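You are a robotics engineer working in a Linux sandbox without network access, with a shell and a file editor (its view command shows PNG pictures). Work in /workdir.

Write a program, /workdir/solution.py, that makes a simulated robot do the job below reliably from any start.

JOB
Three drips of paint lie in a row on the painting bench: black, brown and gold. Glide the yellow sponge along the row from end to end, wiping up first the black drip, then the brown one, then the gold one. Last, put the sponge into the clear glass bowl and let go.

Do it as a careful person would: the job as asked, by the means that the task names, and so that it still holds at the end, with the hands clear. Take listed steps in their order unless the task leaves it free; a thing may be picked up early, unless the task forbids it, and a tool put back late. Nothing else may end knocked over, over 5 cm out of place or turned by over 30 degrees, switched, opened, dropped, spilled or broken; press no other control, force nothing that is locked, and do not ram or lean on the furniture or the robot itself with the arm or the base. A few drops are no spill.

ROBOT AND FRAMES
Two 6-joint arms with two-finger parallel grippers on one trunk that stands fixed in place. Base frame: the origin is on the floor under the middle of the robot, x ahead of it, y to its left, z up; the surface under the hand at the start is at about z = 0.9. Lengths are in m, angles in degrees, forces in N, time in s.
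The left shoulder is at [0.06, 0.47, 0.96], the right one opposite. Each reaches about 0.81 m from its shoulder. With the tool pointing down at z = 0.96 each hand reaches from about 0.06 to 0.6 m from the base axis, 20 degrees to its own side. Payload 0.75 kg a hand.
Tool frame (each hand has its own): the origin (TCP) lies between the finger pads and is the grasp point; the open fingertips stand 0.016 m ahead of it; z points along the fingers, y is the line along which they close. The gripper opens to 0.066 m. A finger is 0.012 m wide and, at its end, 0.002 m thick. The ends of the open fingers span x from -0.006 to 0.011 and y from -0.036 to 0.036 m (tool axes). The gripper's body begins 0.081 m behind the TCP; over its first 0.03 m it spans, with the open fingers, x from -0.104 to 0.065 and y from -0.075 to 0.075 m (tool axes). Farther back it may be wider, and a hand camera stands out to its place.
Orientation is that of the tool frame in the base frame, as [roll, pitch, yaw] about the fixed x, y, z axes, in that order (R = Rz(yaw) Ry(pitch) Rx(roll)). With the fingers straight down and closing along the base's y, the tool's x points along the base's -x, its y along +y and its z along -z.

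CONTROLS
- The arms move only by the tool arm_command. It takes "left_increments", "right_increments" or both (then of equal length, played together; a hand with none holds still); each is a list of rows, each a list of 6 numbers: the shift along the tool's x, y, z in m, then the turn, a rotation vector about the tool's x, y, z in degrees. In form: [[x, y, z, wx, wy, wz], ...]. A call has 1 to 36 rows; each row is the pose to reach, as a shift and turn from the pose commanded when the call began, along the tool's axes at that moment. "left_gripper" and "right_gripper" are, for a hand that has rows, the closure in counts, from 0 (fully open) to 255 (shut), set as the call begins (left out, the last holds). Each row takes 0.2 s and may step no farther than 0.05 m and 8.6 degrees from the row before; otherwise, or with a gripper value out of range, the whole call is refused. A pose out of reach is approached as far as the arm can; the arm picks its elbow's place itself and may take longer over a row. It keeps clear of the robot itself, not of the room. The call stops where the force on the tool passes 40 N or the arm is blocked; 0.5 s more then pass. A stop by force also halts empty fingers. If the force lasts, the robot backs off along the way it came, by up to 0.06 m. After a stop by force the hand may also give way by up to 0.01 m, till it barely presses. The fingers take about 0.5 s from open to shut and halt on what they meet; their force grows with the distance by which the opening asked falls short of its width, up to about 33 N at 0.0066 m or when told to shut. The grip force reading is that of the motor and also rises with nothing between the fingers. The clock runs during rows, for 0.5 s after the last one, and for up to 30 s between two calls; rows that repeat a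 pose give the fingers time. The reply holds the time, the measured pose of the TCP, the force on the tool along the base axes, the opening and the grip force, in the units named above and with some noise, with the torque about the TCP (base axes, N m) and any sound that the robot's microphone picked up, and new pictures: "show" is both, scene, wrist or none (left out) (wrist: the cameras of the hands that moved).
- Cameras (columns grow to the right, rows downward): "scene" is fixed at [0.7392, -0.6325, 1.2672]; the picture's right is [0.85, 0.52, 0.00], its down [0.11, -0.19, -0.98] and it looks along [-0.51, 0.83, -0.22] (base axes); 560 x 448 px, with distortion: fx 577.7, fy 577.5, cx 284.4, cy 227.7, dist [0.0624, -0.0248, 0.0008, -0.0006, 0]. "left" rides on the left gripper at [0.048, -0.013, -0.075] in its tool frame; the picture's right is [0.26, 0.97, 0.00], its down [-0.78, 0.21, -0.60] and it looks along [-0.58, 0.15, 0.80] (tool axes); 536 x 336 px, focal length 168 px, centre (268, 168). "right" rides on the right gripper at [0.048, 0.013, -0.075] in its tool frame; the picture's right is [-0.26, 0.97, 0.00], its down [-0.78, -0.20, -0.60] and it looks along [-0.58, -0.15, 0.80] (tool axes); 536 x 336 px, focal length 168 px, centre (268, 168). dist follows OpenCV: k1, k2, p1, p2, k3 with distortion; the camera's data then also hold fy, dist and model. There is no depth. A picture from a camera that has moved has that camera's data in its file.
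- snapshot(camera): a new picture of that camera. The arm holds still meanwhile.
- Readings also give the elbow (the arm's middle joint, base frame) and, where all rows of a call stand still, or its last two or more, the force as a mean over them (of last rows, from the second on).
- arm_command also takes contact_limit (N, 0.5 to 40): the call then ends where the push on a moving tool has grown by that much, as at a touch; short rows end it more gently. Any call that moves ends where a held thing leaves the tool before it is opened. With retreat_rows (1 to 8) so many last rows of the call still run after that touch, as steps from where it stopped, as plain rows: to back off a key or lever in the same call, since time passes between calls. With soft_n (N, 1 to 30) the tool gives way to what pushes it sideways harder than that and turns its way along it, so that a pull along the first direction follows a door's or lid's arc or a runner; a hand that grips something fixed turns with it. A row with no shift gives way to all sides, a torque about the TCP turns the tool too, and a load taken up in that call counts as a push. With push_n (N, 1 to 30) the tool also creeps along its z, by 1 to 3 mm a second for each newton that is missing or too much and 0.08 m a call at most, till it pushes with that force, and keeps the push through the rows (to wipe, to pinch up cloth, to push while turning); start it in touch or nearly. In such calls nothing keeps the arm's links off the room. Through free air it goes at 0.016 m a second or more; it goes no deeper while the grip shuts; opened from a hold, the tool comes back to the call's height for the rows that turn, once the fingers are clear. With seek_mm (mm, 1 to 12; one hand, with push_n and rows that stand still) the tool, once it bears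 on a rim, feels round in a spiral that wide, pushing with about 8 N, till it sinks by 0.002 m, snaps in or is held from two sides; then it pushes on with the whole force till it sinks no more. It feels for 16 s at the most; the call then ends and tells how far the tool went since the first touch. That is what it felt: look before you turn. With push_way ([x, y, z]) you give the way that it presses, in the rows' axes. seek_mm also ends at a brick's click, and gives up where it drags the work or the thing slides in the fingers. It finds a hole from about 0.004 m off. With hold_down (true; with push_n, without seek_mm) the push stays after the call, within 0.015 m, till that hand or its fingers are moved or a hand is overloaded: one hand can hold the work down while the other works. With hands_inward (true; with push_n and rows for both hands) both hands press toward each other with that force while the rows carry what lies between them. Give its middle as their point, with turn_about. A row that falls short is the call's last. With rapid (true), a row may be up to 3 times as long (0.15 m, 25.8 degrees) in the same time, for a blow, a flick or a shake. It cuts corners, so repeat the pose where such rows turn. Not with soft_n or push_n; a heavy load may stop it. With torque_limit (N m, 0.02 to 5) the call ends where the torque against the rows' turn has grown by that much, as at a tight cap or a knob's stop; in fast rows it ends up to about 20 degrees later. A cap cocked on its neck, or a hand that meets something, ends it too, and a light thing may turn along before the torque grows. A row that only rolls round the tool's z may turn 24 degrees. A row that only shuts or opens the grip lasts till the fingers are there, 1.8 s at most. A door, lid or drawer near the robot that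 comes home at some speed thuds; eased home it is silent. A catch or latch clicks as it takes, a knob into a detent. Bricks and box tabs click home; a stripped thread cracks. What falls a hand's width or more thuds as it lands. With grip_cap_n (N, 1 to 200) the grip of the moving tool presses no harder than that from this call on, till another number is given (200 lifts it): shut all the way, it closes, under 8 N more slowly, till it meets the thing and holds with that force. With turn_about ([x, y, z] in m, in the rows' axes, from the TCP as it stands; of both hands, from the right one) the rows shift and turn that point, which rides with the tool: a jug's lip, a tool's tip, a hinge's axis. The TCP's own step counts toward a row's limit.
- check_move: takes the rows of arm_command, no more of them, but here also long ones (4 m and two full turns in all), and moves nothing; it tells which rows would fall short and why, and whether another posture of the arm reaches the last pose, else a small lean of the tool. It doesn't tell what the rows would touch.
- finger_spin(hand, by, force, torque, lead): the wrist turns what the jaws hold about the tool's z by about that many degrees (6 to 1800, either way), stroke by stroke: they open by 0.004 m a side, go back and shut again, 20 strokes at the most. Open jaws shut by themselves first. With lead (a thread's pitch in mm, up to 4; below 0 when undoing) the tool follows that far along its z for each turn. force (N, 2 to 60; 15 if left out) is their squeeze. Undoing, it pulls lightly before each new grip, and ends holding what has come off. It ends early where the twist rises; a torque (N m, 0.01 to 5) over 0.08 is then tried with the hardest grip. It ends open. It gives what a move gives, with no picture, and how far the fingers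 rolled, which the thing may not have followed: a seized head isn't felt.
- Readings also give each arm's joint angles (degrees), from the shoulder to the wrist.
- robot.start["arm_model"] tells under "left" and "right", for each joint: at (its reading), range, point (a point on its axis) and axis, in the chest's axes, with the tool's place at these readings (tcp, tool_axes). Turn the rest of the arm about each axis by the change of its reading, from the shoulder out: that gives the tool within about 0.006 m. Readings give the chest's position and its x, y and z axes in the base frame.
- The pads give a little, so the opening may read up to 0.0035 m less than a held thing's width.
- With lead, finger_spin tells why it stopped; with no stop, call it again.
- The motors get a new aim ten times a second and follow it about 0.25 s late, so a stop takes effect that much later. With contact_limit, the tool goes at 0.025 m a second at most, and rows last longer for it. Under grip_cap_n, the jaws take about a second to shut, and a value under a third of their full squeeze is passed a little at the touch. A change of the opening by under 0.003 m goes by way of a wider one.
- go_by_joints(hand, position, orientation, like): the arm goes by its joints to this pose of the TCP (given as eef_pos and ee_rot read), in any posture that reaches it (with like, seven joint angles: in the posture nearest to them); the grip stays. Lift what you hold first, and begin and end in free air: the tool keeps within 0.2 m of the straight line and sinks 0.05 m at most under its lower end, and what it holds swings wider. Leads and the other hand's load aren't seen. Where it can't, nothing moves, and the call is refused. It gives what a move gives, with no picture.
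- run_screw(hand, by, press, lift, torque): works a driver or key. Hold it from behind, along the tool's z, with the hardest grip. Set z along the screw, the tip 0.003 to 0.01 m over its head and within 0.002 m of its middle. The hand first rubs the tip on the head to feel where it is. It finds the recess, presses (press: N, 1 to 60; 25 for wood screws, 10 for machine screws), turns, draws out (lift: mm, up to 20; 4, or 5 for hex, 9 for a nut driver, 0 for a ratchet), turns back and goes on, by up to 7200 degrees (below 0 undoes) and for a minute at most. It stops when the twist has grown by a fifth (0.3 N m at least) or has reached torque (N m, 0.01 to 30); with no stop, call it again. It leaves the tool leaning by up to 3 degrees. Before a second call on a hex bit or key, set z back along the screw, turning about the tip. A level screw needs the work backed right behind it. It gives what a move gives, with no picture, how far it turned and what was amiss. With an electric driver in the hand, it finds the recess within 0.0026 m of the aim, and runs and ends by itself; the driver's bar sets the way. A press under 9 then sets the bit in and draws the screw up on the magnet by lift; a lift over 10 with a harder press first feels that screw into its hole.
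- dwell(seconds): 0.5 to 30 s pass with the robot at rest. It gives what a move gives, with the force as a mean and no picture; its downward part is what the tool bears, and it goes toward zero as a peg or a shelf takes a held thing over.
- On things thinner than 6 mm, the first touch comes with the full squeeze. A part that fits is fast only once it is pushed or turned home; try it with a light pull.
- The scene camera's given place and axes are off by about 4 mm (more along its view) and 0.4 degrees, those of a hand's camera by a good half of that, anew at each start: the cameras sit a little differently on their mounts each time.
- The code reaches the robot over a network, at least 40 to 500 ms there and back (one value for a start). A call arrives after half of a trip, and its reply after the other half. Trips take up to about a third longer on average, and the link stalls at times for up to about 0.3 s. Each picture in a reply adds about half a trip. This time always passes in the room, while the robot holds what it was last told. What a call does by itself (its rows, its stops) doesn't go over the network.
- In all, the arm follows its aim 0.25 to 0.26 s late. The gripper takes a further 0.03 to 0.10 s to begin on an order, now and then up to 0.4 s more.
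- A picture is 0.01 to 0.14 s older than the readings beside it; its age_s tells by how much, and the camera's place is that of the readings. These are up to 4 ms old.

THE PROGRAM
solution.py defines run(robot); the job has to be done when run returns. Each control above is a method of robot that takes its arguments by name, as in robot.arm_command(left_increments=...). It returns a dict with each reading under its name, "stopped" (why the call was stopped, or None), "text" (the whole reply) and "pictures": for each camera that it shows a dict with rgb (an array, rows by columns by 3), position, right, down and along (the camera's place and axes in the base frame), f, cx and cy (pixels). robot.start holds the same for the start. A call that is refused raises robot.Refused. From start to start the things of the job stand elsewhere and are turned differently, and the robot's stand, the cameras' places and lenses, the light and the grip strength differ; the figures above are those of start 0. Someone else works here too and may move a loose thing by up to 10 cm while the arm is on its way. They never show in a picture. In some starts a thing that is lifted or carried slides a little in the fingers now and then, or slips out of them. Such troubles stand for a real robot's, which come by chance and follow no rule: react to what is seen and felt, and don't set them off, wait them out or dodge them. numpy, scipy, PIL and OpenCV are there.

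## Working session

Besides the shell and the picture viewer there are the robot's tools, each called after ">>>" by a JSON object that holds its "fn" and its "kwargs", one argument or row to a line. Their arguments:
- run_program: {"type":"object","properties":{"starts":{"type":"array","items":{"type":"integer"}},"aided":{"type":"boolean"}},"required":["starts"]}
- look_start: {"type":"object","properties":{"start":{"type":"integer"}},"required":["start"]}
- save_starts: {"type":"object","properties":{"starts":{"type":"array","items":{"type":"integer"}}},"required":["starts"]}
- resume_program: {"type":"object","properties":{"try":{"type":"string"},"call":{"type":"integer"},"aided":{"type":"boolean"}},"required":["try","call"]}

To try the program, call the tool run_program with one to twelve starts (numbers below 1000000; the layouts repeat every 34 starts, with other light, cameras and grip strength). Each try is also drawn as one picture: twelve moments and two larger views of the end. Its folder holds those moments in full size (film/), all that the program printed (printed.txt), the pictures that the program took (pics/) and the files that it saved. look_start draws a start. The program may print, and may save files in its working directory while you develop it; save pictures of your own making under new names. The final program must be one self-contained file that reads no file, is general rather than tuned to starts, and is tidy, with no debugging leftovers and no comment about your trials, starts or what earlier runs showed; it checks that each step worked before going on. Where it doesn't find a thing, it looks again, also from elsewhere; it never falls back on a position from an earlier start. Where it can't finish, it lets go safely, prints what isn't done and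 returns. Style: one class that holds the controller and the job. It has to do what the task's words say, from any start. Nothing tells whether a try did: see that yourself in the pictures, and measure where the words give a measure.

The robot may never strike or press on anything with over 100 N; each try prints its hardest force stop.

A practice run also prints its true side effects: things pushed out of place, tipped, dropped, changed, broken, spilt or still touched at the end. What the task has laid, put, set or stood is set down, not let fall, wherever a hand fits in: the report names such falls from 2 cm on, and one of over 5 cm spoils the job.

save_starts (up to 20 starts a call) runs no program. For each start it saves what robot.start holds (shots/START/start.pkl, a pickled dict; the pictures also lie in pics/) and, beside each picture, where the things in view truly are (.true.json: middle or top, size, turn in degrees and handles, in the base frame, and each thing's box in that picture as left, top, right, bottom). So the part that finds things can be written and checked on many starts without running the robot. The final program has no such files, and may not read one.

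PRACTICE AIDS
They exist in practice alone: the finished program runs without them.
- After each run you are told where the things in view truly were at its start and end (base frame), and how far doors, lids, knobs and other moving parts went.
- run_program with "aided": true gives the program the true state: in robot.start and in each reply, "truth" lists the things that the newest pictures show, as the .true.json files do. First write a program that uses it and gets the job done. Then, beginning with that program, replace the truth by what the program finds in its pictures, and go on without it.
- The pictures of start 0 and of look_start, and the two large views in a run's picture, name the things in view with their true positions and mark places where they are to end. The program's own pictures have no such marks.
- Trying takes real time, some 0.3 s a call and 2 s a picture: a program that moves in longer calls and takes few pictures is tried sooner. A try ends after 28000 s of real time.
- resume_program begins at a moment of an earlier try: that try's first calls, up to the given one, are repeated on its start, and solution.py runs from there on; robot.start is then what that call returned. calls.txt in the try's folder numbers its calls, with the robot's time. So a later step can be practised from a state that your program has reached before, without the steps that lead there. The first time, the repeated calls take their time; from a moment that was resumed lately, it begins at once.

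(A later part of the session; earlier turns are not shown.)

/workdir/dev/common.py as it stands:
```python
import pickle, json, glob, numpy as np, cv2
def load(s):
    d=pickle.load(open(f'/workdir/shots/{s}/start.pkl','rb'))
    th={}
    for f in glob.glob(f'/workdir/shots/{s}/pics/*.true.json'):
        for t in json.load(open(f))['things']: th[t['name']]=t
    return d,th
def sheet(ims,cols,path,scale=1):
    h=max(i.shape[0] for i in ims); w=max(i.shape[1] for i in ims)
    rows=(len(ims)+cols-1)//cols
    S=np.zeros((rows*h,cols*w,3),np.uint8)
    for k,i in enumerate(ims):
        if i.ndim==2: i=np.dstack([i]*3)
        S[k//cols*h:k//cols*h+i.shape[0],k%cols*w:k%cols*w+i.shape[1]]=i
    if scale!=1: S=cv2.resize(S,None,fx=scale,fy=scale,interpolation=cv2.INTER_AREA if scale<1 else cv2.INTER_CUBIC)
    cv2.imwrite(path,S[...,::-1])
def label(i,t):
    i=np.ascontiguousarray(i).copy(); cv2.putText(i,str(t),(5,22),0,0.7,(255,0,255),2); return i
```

View /workdir/out/scene0.png

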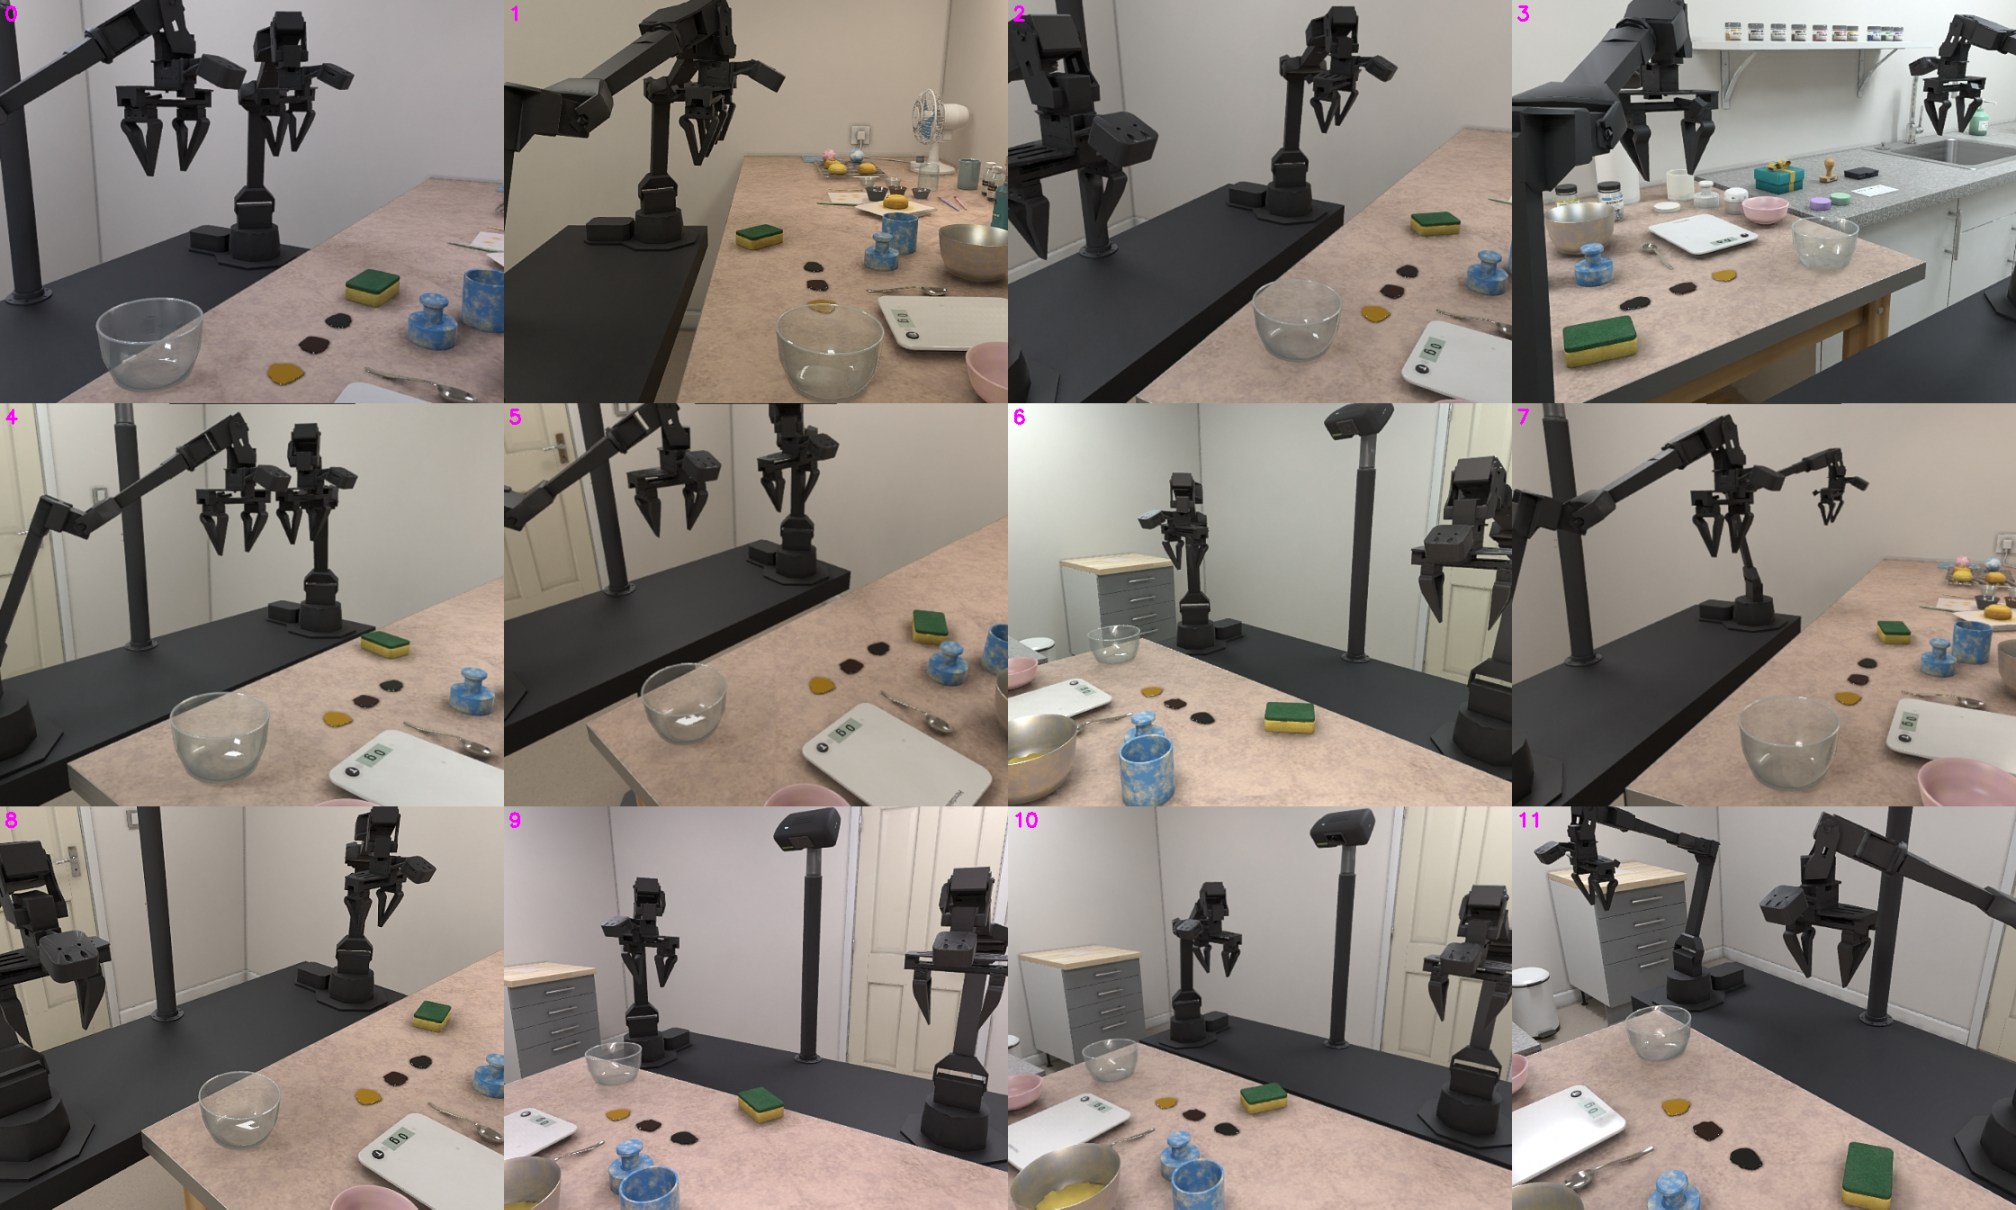

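View /workdir/out/scene12.png

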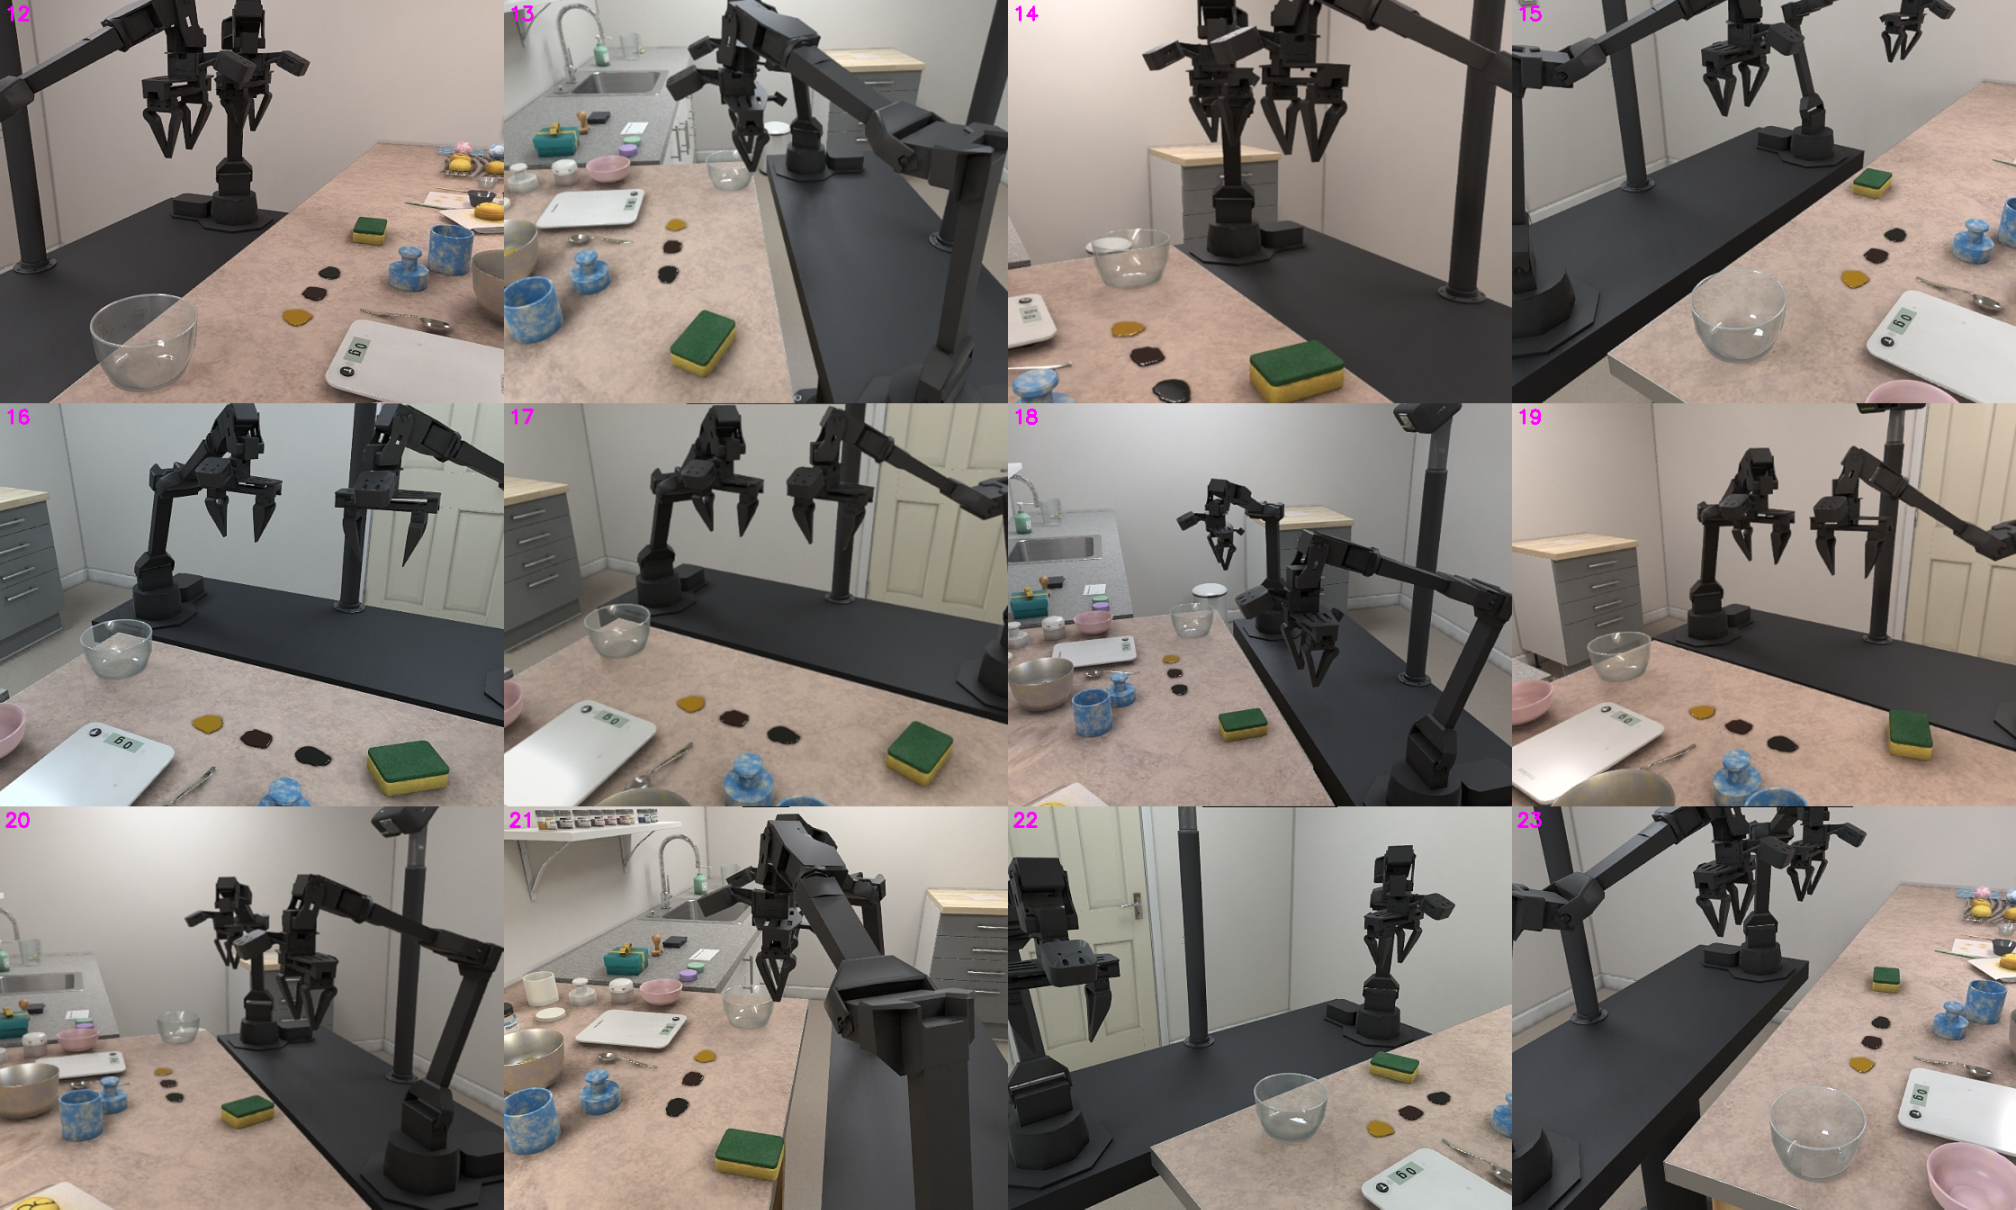

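View /workdir/out/scene24.png

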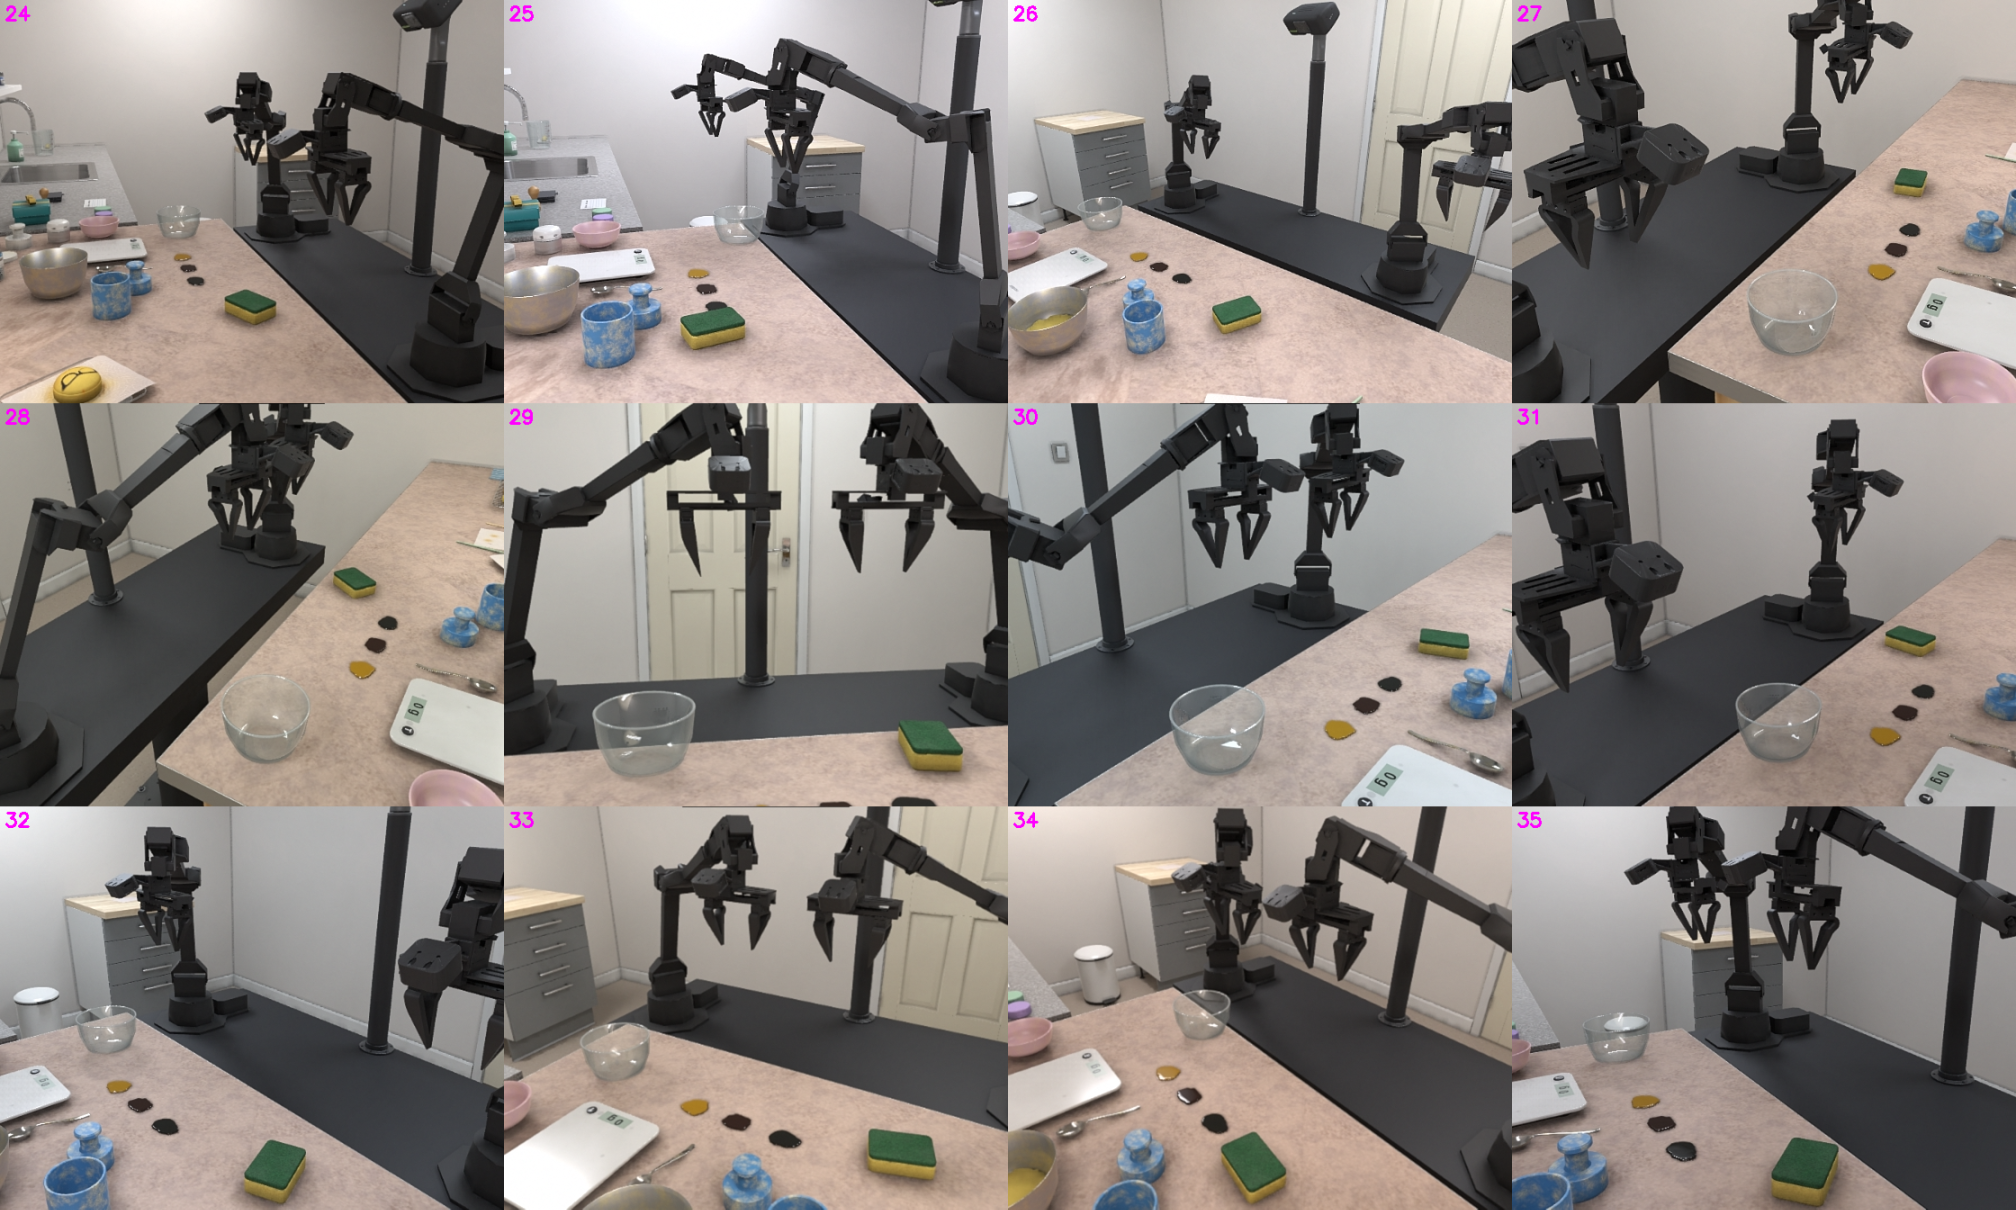

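```bash
cd /workdir/dev && cat >> common.py <<'E'
def project(p,P):
    P=np.asarray(P,float); d=P-p['position']
    z=d@p['along']; x=d@p['right']/z; y=d@p['down']/z
    if 'dist' in p:
        k1,k2,p1,p2,k3=p['dist']; r2=x*x+y*y; g=1+k1*r2+k2*r2*r2+k3*r2**3
        x,y=x*g+2*p1*x*y+p2*(r2+2*x*x), y*g+p1*(r2+2*y*y)+2*p2*x*y
        z=np.where(r2>1.2,-1,z)
    u=p['f']*x+p['cx']; v=p.get('fy',p['f'])*y+p['cy']
    u=np.where(z>0,u,-1e4); v=np.where(z>0,v,-1e4)
    return np.stack([u,v],-1)
def top(p,z=0.9,x0=0.15,x1=0.75,y0=-0.55,y1=0.55,res=0.002):
    xs=np.arange(x1,x0,-res); ys=np.arange(y1,y0,-res)
    X,Y=np.meshgrid(xs,ys,indexing='ij')
    uv=project(p,np.stack([X,Y,np.full_like(X,z)],-1)).astype(np.float32)-0.5
    return cv2.remap(p['rgb'],uv[...,0],uv[...,1],cv2.INTER_LINEAR),X,Y
E
python3 -c "
from common import *
ims=[]
for s in range(40):
    d,th=load(s); p=d['pictures']['scene']
    im,X,Y=top(p)
    hsv=cv2.cvtColor(im,cv2.COLOR_RGB2HSV)
    g=(hsv[...,0]>12)&(hsv[...,0]<30)&(hsv[...,1]>140)
    k=(hsv[...,2]<75)&(hsv[...,2]>0)
    o=[]
    for nm,m in (('g',g),('k',k)):
        n,l,st,c=cv2.connectedComponentsWithStats(m.astype(np.uint8))
        for i in range(1,n):
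            if 150<st[i,4]<600 and 0.38<X[l==i].mean()<0.58 and abs(Y[l==i].mean())<0.3: o.append((round(Y[l==i].mean(),3),round(X[l==i].mean(),3),nm,int(2*np.sqrt(st[i,4]*4/np.pi))))
    o.sort()
    c=np.array(th['sponge']['corners'])[:,:2]; e=[c[1]-c[0],c[2]-c[1]]; e=max(e,key=np.linalg.norm); a=(np.degrees(np.arctan2(e[1],e[0]))+135)%180-135
    print(s,th['sponge']['centre'][:2],int(a),th['glass test bowl']['centre'][:2],' '.join('%s(%.3f,%.3f)%d'%(t[2],t[1],t[0],t[3]) for t in o), p['model'])
    if s in (0,3,8,11,13,14,16,17,19,21,33,35):
        cx,cy,_=th['sponge']['centre']
        im,X,Y=top(p,0.932,cx-.08,cx+.08,cy-.08,cy+.08,0.0005)
        pts=np.array([[(cy+.08-q[1])/.0005,(cx+.08-q[0])/.0005] for q in c],np.int32)
        cv2.polylines(im,[pts],True,(255,0,0),1); ims.append(label(im,s))
sheet(ims,4,'../out/a.png')
"
```

```text
0 [0.462, 0.218] -96 [0.307, -0.183] g(0.448,-0.082)46 k(0.449,0.009)45 k(0.449,0.102)46 g(0.465,0.233)53 k(0.448,0.270)51 radial
1 [0.339, 0.24] 41 [0.433, -0.32] k(0.453,0.005)44 k(0.454,0.097)45 radial
2 [0.49, 0.38] 41 [0.43, -0.193] g(0.506,-0.052)45 k(0.507,0.036)44 k(0.508,0.128)44 radial
3 [0.346, 0.296] -106 [0.368, -0.177] g(0.450,0.004)43 k(0.450,0.094)43 k(0.451,0.188)45 radial
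4 [0.395, 0.254] -14 [0.462, -0.312] g(0.502,-0.091)45 k(0.503,-0.001)43 k(0.503,0.093)44 radial
5 [0.589, 0.321] -56 [0.471, -0.233] g(0.553,0.006)46 k(0.553,0.096)44 k(0.553,0.189)45 radial
6 [0.351, 0.188] -52 [0.402, -0.381] g(0.448,-0.141)43 k(0.448,-0.050)41 k(0.449,0.043)44 radial
7 [0.526, 0.282] -69 [0.479, -0.341] g(0.500,-0.096)46 k(0.500,-0.007)43 k(0.499,0.086)44 radial
8 [0.37, 0.371] -74 [0.368, -0.232] g(0.447,0.011)47 k(0.447,0.101)44 k(0.447,0.194)45 radial
9 [0.285, 0.113] -119 [0.331, -0.284] g(0.453,-0.145)44 k(0.453,-0.054)43 k(0.453,0.038)45 radial
10 [0.375, 0.096] -32 [0.487, -0.303] g(0.493,-0.097)44 k(0.495,-0.006)43 k(0.496,0.088)44 radial
11 [0.361, 0.352] 29 [0.36, -0.165] g(0.447,0.002)46 k(0.448,0.093)44 k(0.449,0.187)45 radial
12 [0.478, 0.314] -84 [0.322, -0.305] g(0.446,-0.084)47 k(0.446,0.007)45 k(0.447,0.101)46 radial
13 [0.373, 0.339] -121 [0.313, -0.235] g(0.449,-0.051)43 k(0.449,0.041)42 k(0.450,0.136)44 radial
14 [0.321, 0.199] -3 [0.388, -0.218] k(0.579,-0.069)37 g(0.448,-0.057)45 k(0.450,0.037)43 k(0.450,0.133)43 radial
15 [0.372, 0.213] -86 [0.435, -0.377] g(0.490,-0.137)46 k(0.490,-0.047)43 k(0.489,0.047)44 radial
16 [0.481, 0.275] -52 [0.426, -0.284] g(0.505,-0.035)45 k(0.505,0.053)44 k(0.505,0.145)45 k(0.479,0.277)31 g(0.499,0.291)33 radial
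17 [0.454, 0.348] -14 [0.412, -0.284] g(0.489,-0.047)46 k(0.489,0.043)44 k(0.489,0.137)45 radial
18 [0.345, 0.217] 1 [0.361, -0.349] g(0.455,-0.168)38 k(0.454,-0.078)42 k(0.453,0.013)44 radial
19 [0.372, 0.267] 21 [0.481, -0.347] g(0.502,-0.085)46 k(0.503,0.004)43 k(0.504,0.096)44 g(0.401,0.281)50 radial
20 [0.328, 0.255] 17 [0.361, -0.345] g(0.447,-0.123)38 k(0.448,-0.029)41 k(0.447,0.067)43 radial
21 [0.29, 0.205] -3 [0.387, -0.269] g(0.447,-0.099)47 k(0.448,-0.008)43 k(0.448,0.085)45 radial
22 [0.329, 0.201] 22 [0.353, -0.124] g(0.451,0.004)46 k(0.451,0.093)44 k(0.452,0.185)45 radial
23 [0.469, 0.351] -79 [0.495, -0.31] g(0.498,-0.038)45 k(0.498,0.052)44 k(0.498,0.145)45 radial
24 [0.381, 0.256] -63 [0.422, -0.335] g(0.443,-0.160)37 k(0.443,-0.065)41 k(0.443,0.029)44 radial
25 [0.483, 0.3] 8 [0.302, -0.182] g(0.448,-0.011)40 k(0.449,0.084)42 k(0.450,0.172)37 k(0.468,0.268)36 radial
26 [0.537, 0.265] -25 [0.449, -0.395] g(0.499,-0.135)43 k(0.501,-0.044)42 k(0.503,0.049)44 g(0.548,0.289)41 radial
27 [0.389, 0.401] -82 [0.392, -0.234] g(0.449,0.022)46 k(0.449,0.112)44 k(0.449,0.206)45 radial
28 [0.383, 0.255] -35 [0.423, -0.287] g(0.501,-0.040)45 k(0.503,0.049)43 k(0.503,0.142)44 k(0.382,0.280)38 radial
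29 [0.331, 0.168] -10 [0.304, -0.222] k(0.448,0.094)32 radial
30 [0.474, 0.342] 19 [0.349, -0.206] g(0.458,-0.044)44 k(0.459,0.047)43 k(0.459,0.139)44 radial
31 [0.353, 0.324] -9 [0.326, -0.168] g(0.454,-0.053)45 k(0.455,0.034)44 k(0.456,0.124)44 radial
32 [0.394, 0.269] 25 [0.383, -0.32] g(0.454,-0.134)42 k(0.454,-0.044)42 k(0.454,0.048)44 k(0.399,0.272)28 g(0.424,0.286)38 radial
33 [0.41, 0.269] -72 [0.424, -0.3] g(0.437,-0.096)46 k(0.438,-0.006)43 k(0.439,0.087)44 g(0.414,0.273)51 radial
34 [0.462, 0.218] -96 [0.307, -0.183] g(0.443,-0.102)36 k(0.445,-0.005)34 k(0.450,0.087)44 g(0.474,0.235)40 radial
35 [0.339, 0.24] 41 [0.433, -0.32] g(0.445,-0.093)43 k(0.446,-0.001)44 k(0.446,0.091)45 radial
36 [0.49, 0.38] 41 [0.43, -0.193] g(0.508,-0.034)39 k(0.507,0.056)44 k(0.507,0.148)45 radial
37 [0.346, 0.296] -106 [0.368, -0.177] g(0.452,0.002)47 k(0.453,0.093)42 radial
38 [0.395, 0.254] -14 [0.462, -0.312] g(0.503,-0.087)45 k(0.505,0.004)45 k(0.505,0.098)46 radial
39 [0.589, 0.321] -56 [0.471, -0.233] g(0.539,-0.001)49 k(0.541,0.090)44 k(0.542,0.184)46 radial
```

View /workdir/out/a.png

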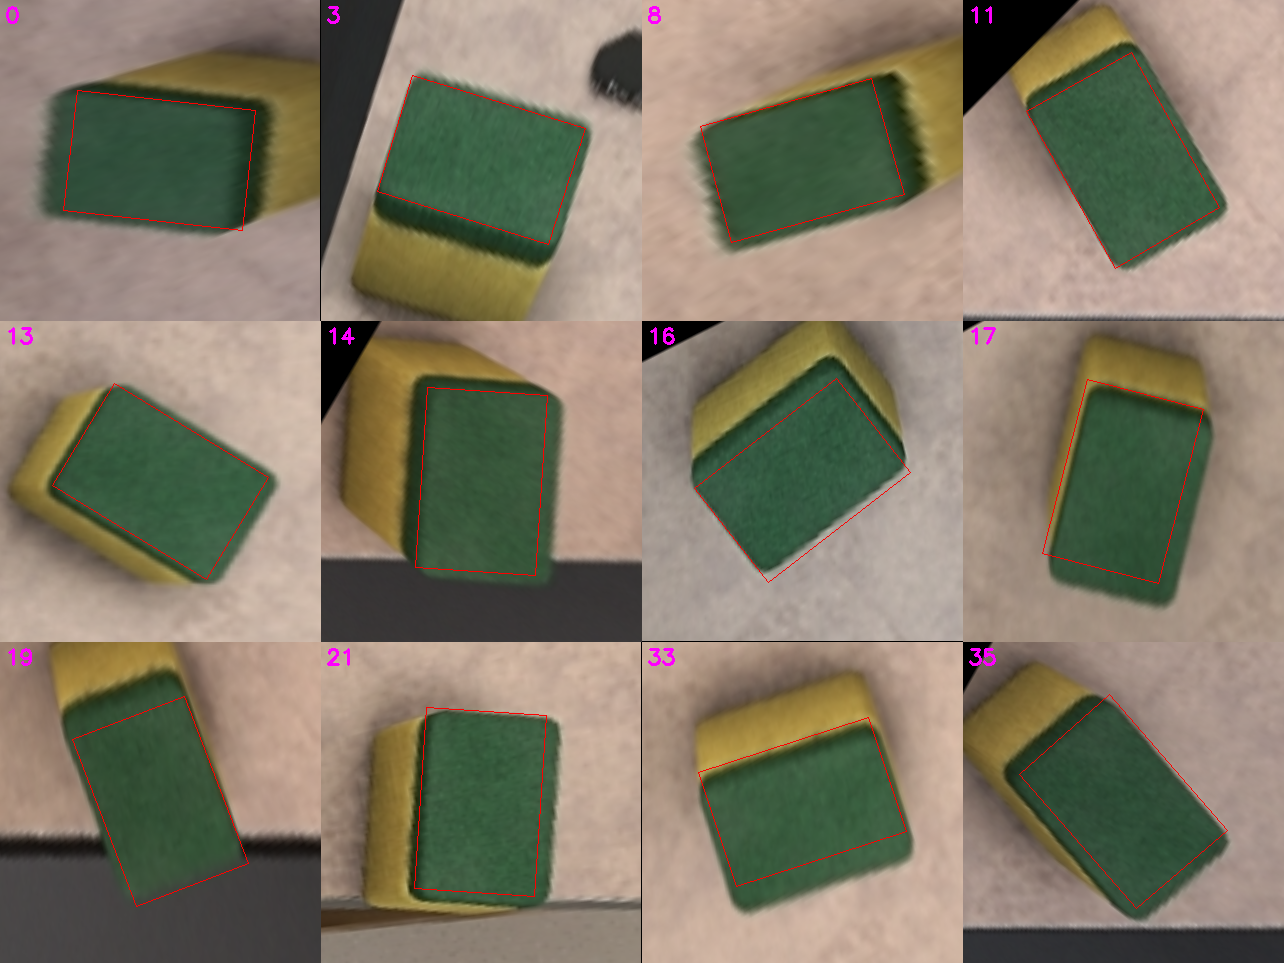

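```bash
cd /workdir/dev && cat > base.py <<'E'
import numpy as np, cv2, pickle
from scipy.spatial.transform import Rotation as Rot

def tool_axes(yaw, tilt, roll=0.0):
    return (Rot.from_euler('z', yaw, degrees=True) * Rot.from_euler('x', roll, degrees=True) * Rot.from_euler('y', -tilt, degrees=True)).as_matrix() @ np.diag([-1., 1, -1])

class B:
    def __init__(s, robot):
        s.r = robot; s.last = robot.start; s.log = [('start', robot.start)]
    def call(s, name, **k):
        out = getattr(s.r, name)(**k)
        if 'left_eef_pos' in out: s.last = out
        s.log.append((name, out)); return out
    def save(s):
        pickle.dump(s.log, open('log.pkl', 'wb'))
    def pose(s, h):
        return np.array(s.last[h + '_eef_pos']), Rot.from_euler('xyz', s.last[h + '_ee_rot'], degrees=True).as_matrix()
    def truth(s, name):
        for _, o in s.log[::-1]:
            t = o.get('truth')
            if t:
                for x in (t['things'] if isinstance(t, dict) else t):
                    if name in x['name']: return x
    def move(s, h, p, R=None, step=0.03, hold=0, grip=None, tag='', **k):
        p0, R0 = s.pose(h)
        if R is None: R = R0
        d = R0.T @ (np.array(p) - p0); w = Rot.from_matrix(R0.T @ R).as_rotvec(degrees=True)
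        n = int(max(1, np.ceil(np.linalg.norm(d) / step), np.ceil(np.linalg.norm(w) / 7)))
        rows = [list(map(float, np.r_[d, w] * (i + 1) / n)) for i in range(n)]
        rows += rows[-1:] * hold
        k[h + '_increments'] = rows
        if grip is not None: k[h + '_gripper'] = grip
        o = s.call('arm_command', **k)
        p1, R1 = s.pose(h)
        print(len(s.log) - 1, tag, 't', o['time_s'], 'p', p1, 'err', np.round((p1 - p) * 1000, 1), np.round(Rot.from_matrix(R1 @ R.T).as_rotvec(degrees=True), 1), 'F', o[h + '_contact_force'], 'w', o[h + '_width'], o[h + '_grip_force'], o['stopped'] or '')
        return o
E
cat > e1.py <<'E'
def run(robot):
    b = B(robot)
    try:
        print(robot.start['truth'])
        t = b.truth('sponge'); c = np.array(t['corners'])[:, :2]
        e = max([c[1] - c[0], c[2] - c[1]], key=np.linalg.norm); yaw = (np.degrees(np.arctan2(e[1], e[0])) + 125) % 180 - 125
        ctr = np.array(t['centre'])
        b.move('right', [0.28, -0.40, 1.15], tool_axes(0, 0))
        o = b.move('left', ctr + [0, 0, 0.15], tool_axes(yaw, 0), show='both')
        print(o['text']); print([k for k in o])
        for i in range(3): b.move('left', ctr + [0, 0, 0.15], tool_axes(yaw, 0))
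        for i in range(3): b.move('left', ctr + [0, 0, 0.06], tool_axes(yaw, 0))
        o = b.call('snapshot', camera='left'); print(o['text']); print([k for k in o])
        b.call('snapshot', camera='scene')
        for i in range(3): b.move('left', ctr + [0, 0, 0.10], tool_axes(yaw, 40))
        b.call('snapshot', camera='left')
        for i in range(3): b.move('left', ctr + [0, 0, 0.055], tool_axes(yaw, 40))
        b.call('snapshot', camera='left'); b.call('snapshot', camera='scene')
        for d in [1]*6+[-1]*10:
            o = b.call('arm_command', left_increments=[[0, 0.001 * d, 0, 0, 0, 0]]); print(d, o['left_eef_pos'], o['left_ee_rot'], o['left_contact_force'], o['left_joint angles'])
        o = b.call('check_move', left_increments=[[0, 0, 0.1, 0, 0, 0], [-0.3, 0, 0.4, 0, 0, 0]]); print(o)
        b.move('left', ctr + [0, 0, 0.10], tool_axes(yaw, 0), grip=255, show='wrist')
    finally:
        b.save()
E
cat base.py e1.py > ../solution.py
```

```text
(no output)
```

>>> {"fn": "run_program", "kwargs": {
  "starts": [4],
  "aided": true
}}

```text
start 4: the program ran to its end; ended at 36 s after 37 calls; force stops 0; side effects: none; picture: runs/003_start4/film.png
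truly, at the start (base frame, m): sponge middle [0.395, 0.254, 0.916]; glass test bowl middle [0.462, -0.312, 0.94], turned 117.0 degrees; kitchen scale tare button middle [0.614, -0.225, 0.919], slid to -0.0 (shut 0.0, open 0.002); blue mould plunger middle [0.64, 0.105, 0.932], turned -90.0 degrees
truly, at the end (base frame, m): sponge middle [0.395, 0.254, 0.916]; glass test bowl middle [0.462, -0.312, 0.94], turned 117.0 degrees; blue mould plunger middle [0.64, 0.105, 0.932], turned -90.0 degrees; blue mould sleeve middle [0.7, 0.21, 0.937], turned -90.0 degrees; teaspoon middle [0.655, -0.035, 0.907], turned -6.0 degrees; mint green paintbrush middle [0.637, 0.605, 0.904], turned -12.0 degrees; kitchen scale tare button middle [0.614, -0.225, 0.919], slid to -0.0 (shut 0.0, open 0.002)
truly, parts that move: kitchen scale tare button slides from 0 (shut) to 2 (open) mm: -0 at the start, -0 to -0 on the way, -0 at the end
9662] [179.9, 39.6, 165.5] [-0.9, 3.5, 0.3] [40.6, -8.2, 0.0, 127.1, -35.3, 29.2, 52.4]
-1 [0.3949, 0.2573, 0.9662] [179.9, 39.6, 165.5] [-0.5, 3.1, 1.0] [40.6, -8.2, 0.0, 127.1, -35.3, 29.2, 52.4]
-1 [0.3939, 0.2553, 0.9663] [179.9, 39.7, 165.5] [-2.8, 5.7, 1.2] [41.0, -8.1, 0.0, 127.1, -35.8, 29.3, 53.1]
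-1 [0.3938, 0.2549, 0.9661] [179.9, 39.7, 165.5] [-2.0, 4.6, 1.6] [41.1, -8.1, 0.0, 127.1, -35.9, 29.3, 53.3]
-1 [0.3925, 0.254, 0.9653] [179.8, 39.5, 165.4] [-5.3, 7.2, -1.0] [41.4, -8.0, 0.0, 127.1, -36.0, 29.5, 53.5]
-1 [0.3926, 0.2539, 0.9654] [179.8, 39.5, 165.4] [-4.7, 7.3, -0.1] [41.4, -8.0, 0.0, 127.1, -36.0, 29.5, 53.5]
-1 [0.3924, 0.2529, 0.9647] [179.8, 39.5, 165.5] [-5.1, 8.5, -0.8] [41.6, -7.8, 0.0, 127.1, -36.2, 29.6, 53.9]
-1 [0.3912, 0.2517, 0.9645] [179.7, 39.3, 165.4] [-7.2, 8.3, -2.5] [41.9, -7.8, 0.0, 127.0, -36.2, 29.9, 54.2]
{'stopped': None, 'text': 'left hand would fall short: row 2 (row 2: joint 2 at its end (1 is at the shoulder); short by 0.15 m and 0.0 degrees; no clear posture reaches the last pose from here)', 'left hand would fall short': 'row 2 (row 2: joint 2 at its end (1 is at the shoulder); short by 0.15 m and 0.0 degrees; no clear posture reaches the last pose from here)', 'truth': [{'name': 'sponge', 'centre': [0.395, 0.254, 0.916], 'corners': [[0.446, 0.272, 0.903], [0.359, 0.294, 0.917], [0.344, 0.236, 0.903], [0.431, 0.214, 0.903]], 'top_z': 0.932}, {'name': 'glass test bowl', 'centre': [0.462, -0.312, 0.94], 'size': [0.132, 0.129, 0.08], 'yaw': 117.0, 'tilt': 0, 'foot_top_z': [0.9, 0.98]}, {'name': 'blue mould plunger', 'centre': [0.64, 0.105, 0.932], 'size': [0.068, 0.068, 0.065], 'yaw': -90.0, 'tilt': 0, 'foot_top_z': [0.9, 0.965]}, {'name': 'blue mould sleeve', 'centre': [0.7, 0.21, 0.937], 'size': [0.076, 0.076, 0.075], 'yaw': -90.0, 'tilt': 0, 'foot_top_z': [0.9, 0.975]}, {'name': 'teaspoon', 'centre': [0.655, -0.035, 0.907], 'size': [0.14, 0.029, 0.014], 'yaw': -6.0, 'tilt': 0, 'foot_top_z': [0.9, 0.914], 'handles': [[0.636, -0.033, 0.907]]}, {'name': 'mint green paintbrush', 'centre': [0.637, 0.605, 0.904], 'size': [0.166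, 0.007, 0.007], 'yaw': -12.0, 'tilt': 1, 'foot_top_z': [0.899, 0.909]}, {'name': 'kitchen scale tare button', 'centre': [0.614, -0.225, 0.919], 'handles': [[0.614, -0.225, 0.921]], 'moves': 'slides', 'axis': [0.0, 0.0, -1.0], 'now': -0.0, 'shut_open': [0.0, 0.002]}], 'pictures': {}}
37  t 36.1 p [0.3951 0.2526 1.0177] err [ 0.1 -1.4  1.7] [ 0.1 -0.2 -0.3] F [-12.6, 6.9, -5.8] w 0.0 19.4
```

```bash
cd /workdir/runs/003_start4 && ls . pics && cut -c1-260 printed.txt | sed -n 2,70p; cd /workdir/dev; cat >> common.py <<'E'
def runlog(r):
    f=glob.glob(f'/workdir/runs/{int(r):03d}_*/**/log.pkl',recursive=True)[0]
    return pickle.load(open(f,'rb'))
def pics(r,skip=1):
    return [(i,c,p,o) for i,(n,o) in enumerate(runlog(r)) if i>=skip for c,p in o.get('pictures',{}).items()]
E
python3 -c "
from common import *
sheet([label(p['rgb'],f'{i}{c}') for i,c,p,o in pics(3)],3,'../out/a.png')"
```

```text
.:
calls.txt
film
film.png
log.pkl
pics
printed.txt
solution.py

pics:
000_left.json
000_left.png
000_right.json
000_right.png
000_scene.json
000_scene.png
002_left.json
002_left.png
002_scene.json
002_scene.png
010_left.json
010_left.png
011_scene.json
011_scene.png
015_left.json
015_left.png
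020_left.json
020_left.png
021_scene.json
021_scene.png
041_left.json
041_left.png
1  t 2.8 p [ 0.2816 -0.4009  1.1483] err [ 1.6 -0.9 -1.7] [0.5 0.4 0.2] F [11.8, 3.3, 8.8] w 0.066 0.0 
2  t 5.1 p [0.3955 0.2547 1.0627] err [ 0.5  0.7 -3.3] [0.  0.8 0.1] F [10.0, -7.5, 5.9] w 0.0659 0.0 
time_s: 5.1
left_eef_pos: [0.3955, 0.2547, 1.0627]
left_ee_rot: [-179.8, -0.8, 165.9]
left_contact_force: [10.0, -7.5, 5.9]
left_wrist_torque: [0.26, 0.23, 0.0]
left_width: 0.0659
left_grip_force: 0.0
left_joint angles: [32.5, 8.2, 0.0, 79.2, 0.4, 93.4, 18.4]
left_elbow: [0.1475, 0.4165, 1.247]
right_eef_pos: [0.2813, -0.4018, 1.1476]
right_ee_rot: [179.5, -0.6, -179.8]
right_contact_force: [10.2, 5.0, 8.1]
right_wrist_torque: [-0.02, -0.18, -0.04]
right_width: 0.066
right_grip_force: 0.0
right_joint angles: [16.6, -21.5, 0.0, 94.7, 0.7, 107.2, 16.6]
right_elbow: [0.006, -0.4873, 1.259]
left joints allow a turn about the tool's z of: [190.0, -150.0]
chest position: [-0.0001, -0.0001, 0.96]
chest axes: [[1.0, 0.0, 0.0], [0.0, 1.0, 0.0], [0.0, 0.0, 1.0]]
['stopped', 'text', 'time_s', 'left_eef_pos', 'left_ee_rot', 'left_contact_force', 'left_wrist_torque', 'left_width', 'left_grip_force', 'left_joint angles', 'left_elbow', 'right_eef_pos', 'right_ee_rot', 'right_contact_force', 'right_wrist_torque', 'right_wid
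3  t 6.2 p [0.3967 0.2543 1.0609] err [ 1.7  0.3 -5.1] [-0.   0.3  0.1] F [15.6, -8.9, 6.1] w 0.0659 0.0 
4  t 7.2 p [0.3942 0.2538 1.0634] err [-0.8 -0.2 -2.6] [ 0.4  0.4 -0. ] F [0.9, -0.1, -7.2] w 0.0659 0.1 
5  t 8.1 p [0.3941 0.2531 1.0658] err [-0.9 -0.9 -0.2] [ 0.1  0.2 -0. ] F [1.2, -2.4, -6.6] w 0.0659 0.1 
6  t 9.4 p [0.3964 0.2536 0.9932] err [ 1.4 -0.4 17.2] [-1.  -1.7 -0. ] F [2.2, -1.9, 4.4] w 0.0659 0.1 
7  t 10.3 p [0.3952 0.2545 0.9768] err [0.2 0.5 0.8] [-0.3 -0.7 -0. ] F [2.4, -0.5, 6.1] w 0.0659 0.1 
8  t 11.2 p [0.3931 0.2549 0.9705] err [-1.9  0.9 -5.5] [ 0.2  0.6 -0. ] F [-12.8, 7.2, -4.6] w 0.0659 0.0 
taken
['stopped', 'text', 'taken', 'truth', 'pictures']
11  t 13.7 p [0.3981 0.2529 1.0093] err [ 3.1 -1.1 -6.7] [0.8 1.3 0.3] F [10.0, -7.6, 2.2] w 0.0659 0.1 
12  t 14.6 p [0.3955 0.2544 1.0164] err [0.5 0.4 0.4] [-0.1 -0.3 -0.2] F [10.5, -7.1, 2.4] w 0.0659 0.0 
13  t 15.4 p [0.394  0.2528 1.0161] err [-1.  -1.2  0.1] [-0.2 -0.4 -0.2] F [10.1, -7.8, 2.4] w 0.0659 0.1 
15  t 16.8 p [0.3962 0.2532 0.9848] err [ 1.2 -0.8 13.8] [-1.  -1.1  0. ] F [0.0, -0.7, 6.7] w 0.0659 0.0 
16  t 17.8 p [0.3952 0.2555 0.9698] err [ 0.2  1.5 -1.2] [ 0.1 -0.2  0.3] F [-0.5, -1.0, 6.5] w 0.0659 0.1 
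17  t 18.8 p [0.394  0.2548 0.9686] err [-1.   0.8 -2.4] [ 0.3  0.1 -0.3] F [-2.5, 2.4, 0.4] w 0.0659 0.1 
1 [0.3938, 0.2547, 0.9684] [179.7, 39.7, 165.3] [-3.8, 2.5, 1.2] [41.2, -8.2, 0.0, 126.8, -35.6, 29.8, 52.8]
1 [0.3939, 0.2551, 0.9682] [179.7, 39.7, 165.4] [-0.8, -0.2, 2.6] [41.1, -8.2, 0.0, 126.8, -35.5, 29.8, 52.8]
1 [0.3941, 0.2555, 0.9678] [179.7, 39.6, 165.4] [-0.9, -1.7, 3.6] [41.1, -8.2, 0.0, 126.8, -35.5, 29.8, 52.7]
1 [0.395, 0.2572, 0.9673] [179.6, 39.5, 165.4] [1.7, -5.5, 4.7] [40.7, -8.2, 0.0, 126.9, -35.3, 29.7, 52.3]
1 [0.3955, 0.2574, 0.9673] [179.7, 39.6, 165.5] [0.9, -3.9, 4.7] [40.6, -8.2, 0.0, 127.0, -35.3, 29.5, 52.3]
1 [0.3959, 0.2589, 0.9667] [179.6, 39.5, 165.4] [1.6, -4.2, 3.9] [40.3, -8.2, 0.0, 127.1, -35.1, 29.3, 51.8]
-1 [0.3959, 0.2589, 0.9665] [179.7, 39.5, 165.4] [1.4, -2.9, 5.9] [40.3, -8.2, 0.0, 127.1, -35.1, 29.2, 51.8]
-1 [0.3953, 0.2578, 0.9662] [179.9, 39.6, 165.5] [0.7, 1.8, 2.0] [40.5, -8.2, 0.0, 127.1, -35.2, 29.2, 52.2]
-1 [0.3949, 0.2573, 0.9662] [179.9, 39.6, 165.5] [-0.9, 3.5, 0.3] [40.6, -8.2, 0.0, 127.1, -35.3, 29.2, 52.4]
-1 [0.3949, 0.2573, 0.9662] [179.9, 39.6, 165.5] [-0.5, 3.1, 1.0] [40.6, -8.2, 0.0, 127.1, -35.3, 29.2, 52.4]
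-1 [0.3939, 0.2553, 0.9663] [179.9, 39.7, 165.5] [-2.8, 5.7, 1.2] [41.0, -8.1, 0.0, 127.1, -35.8, 29.3, 53.1]
-1 [0.3938, 0.2549, 0.9661] [179.9, 39.7, 165.5] [-2.0, 4.6, 1.6] [41.1, -8.1, 0.0, 127.1, -35.9, 29.3, 53.3]
-1 [0.3925, 0.254, 0.9653] [179.8, 39.5, 165.4] [-5.3, 7.2, -1.0] [41.4, -8.0, 0.0, 127.1, -36.0, 29.5, 53.5]
-1 [0.3926, 0.2539, 0.9654] [179.8, 39.5, 165.4] [-4.7, 7.3, -0.1] [41.4, -8.0, 0.0, 127.1, -36.0, 29.5, 53.5]
-1 [0.3924, 0.2529, 0.9647] [179.8, 39.5, 165.5] [-5.1, 8.5, -0.8] [41.6, -7.8, 0.0, 127.1, -36.2, 29.6, 53.9]
-1 [0.3912, 0.2517, 0.9645] [179.7, 39.3, 165.4] [-7.2, 8.3, -2.5] [41.9, -7.8, 0.0, 127.0, -36.2, 29.9, 54.2]
{'stopped': None, 'text': 'left hand would fall short: row 2 (row 2: joint 2 at its end (1 is at the shoulder); short by 0.15 m and 0.0 degrees; no clear posture reaches the last pose from here)', 'left hand would fall short': 'row 2 (row 2: joint 2 at its end
37  t 36.1 p [0.3951 0.2526 1.0177] err [ 0.1 -1.4  1.7] [ 0.1 -0.2 -0.3] F [-12.6, 6.9, -5.8] w 0.0 19.4 
```

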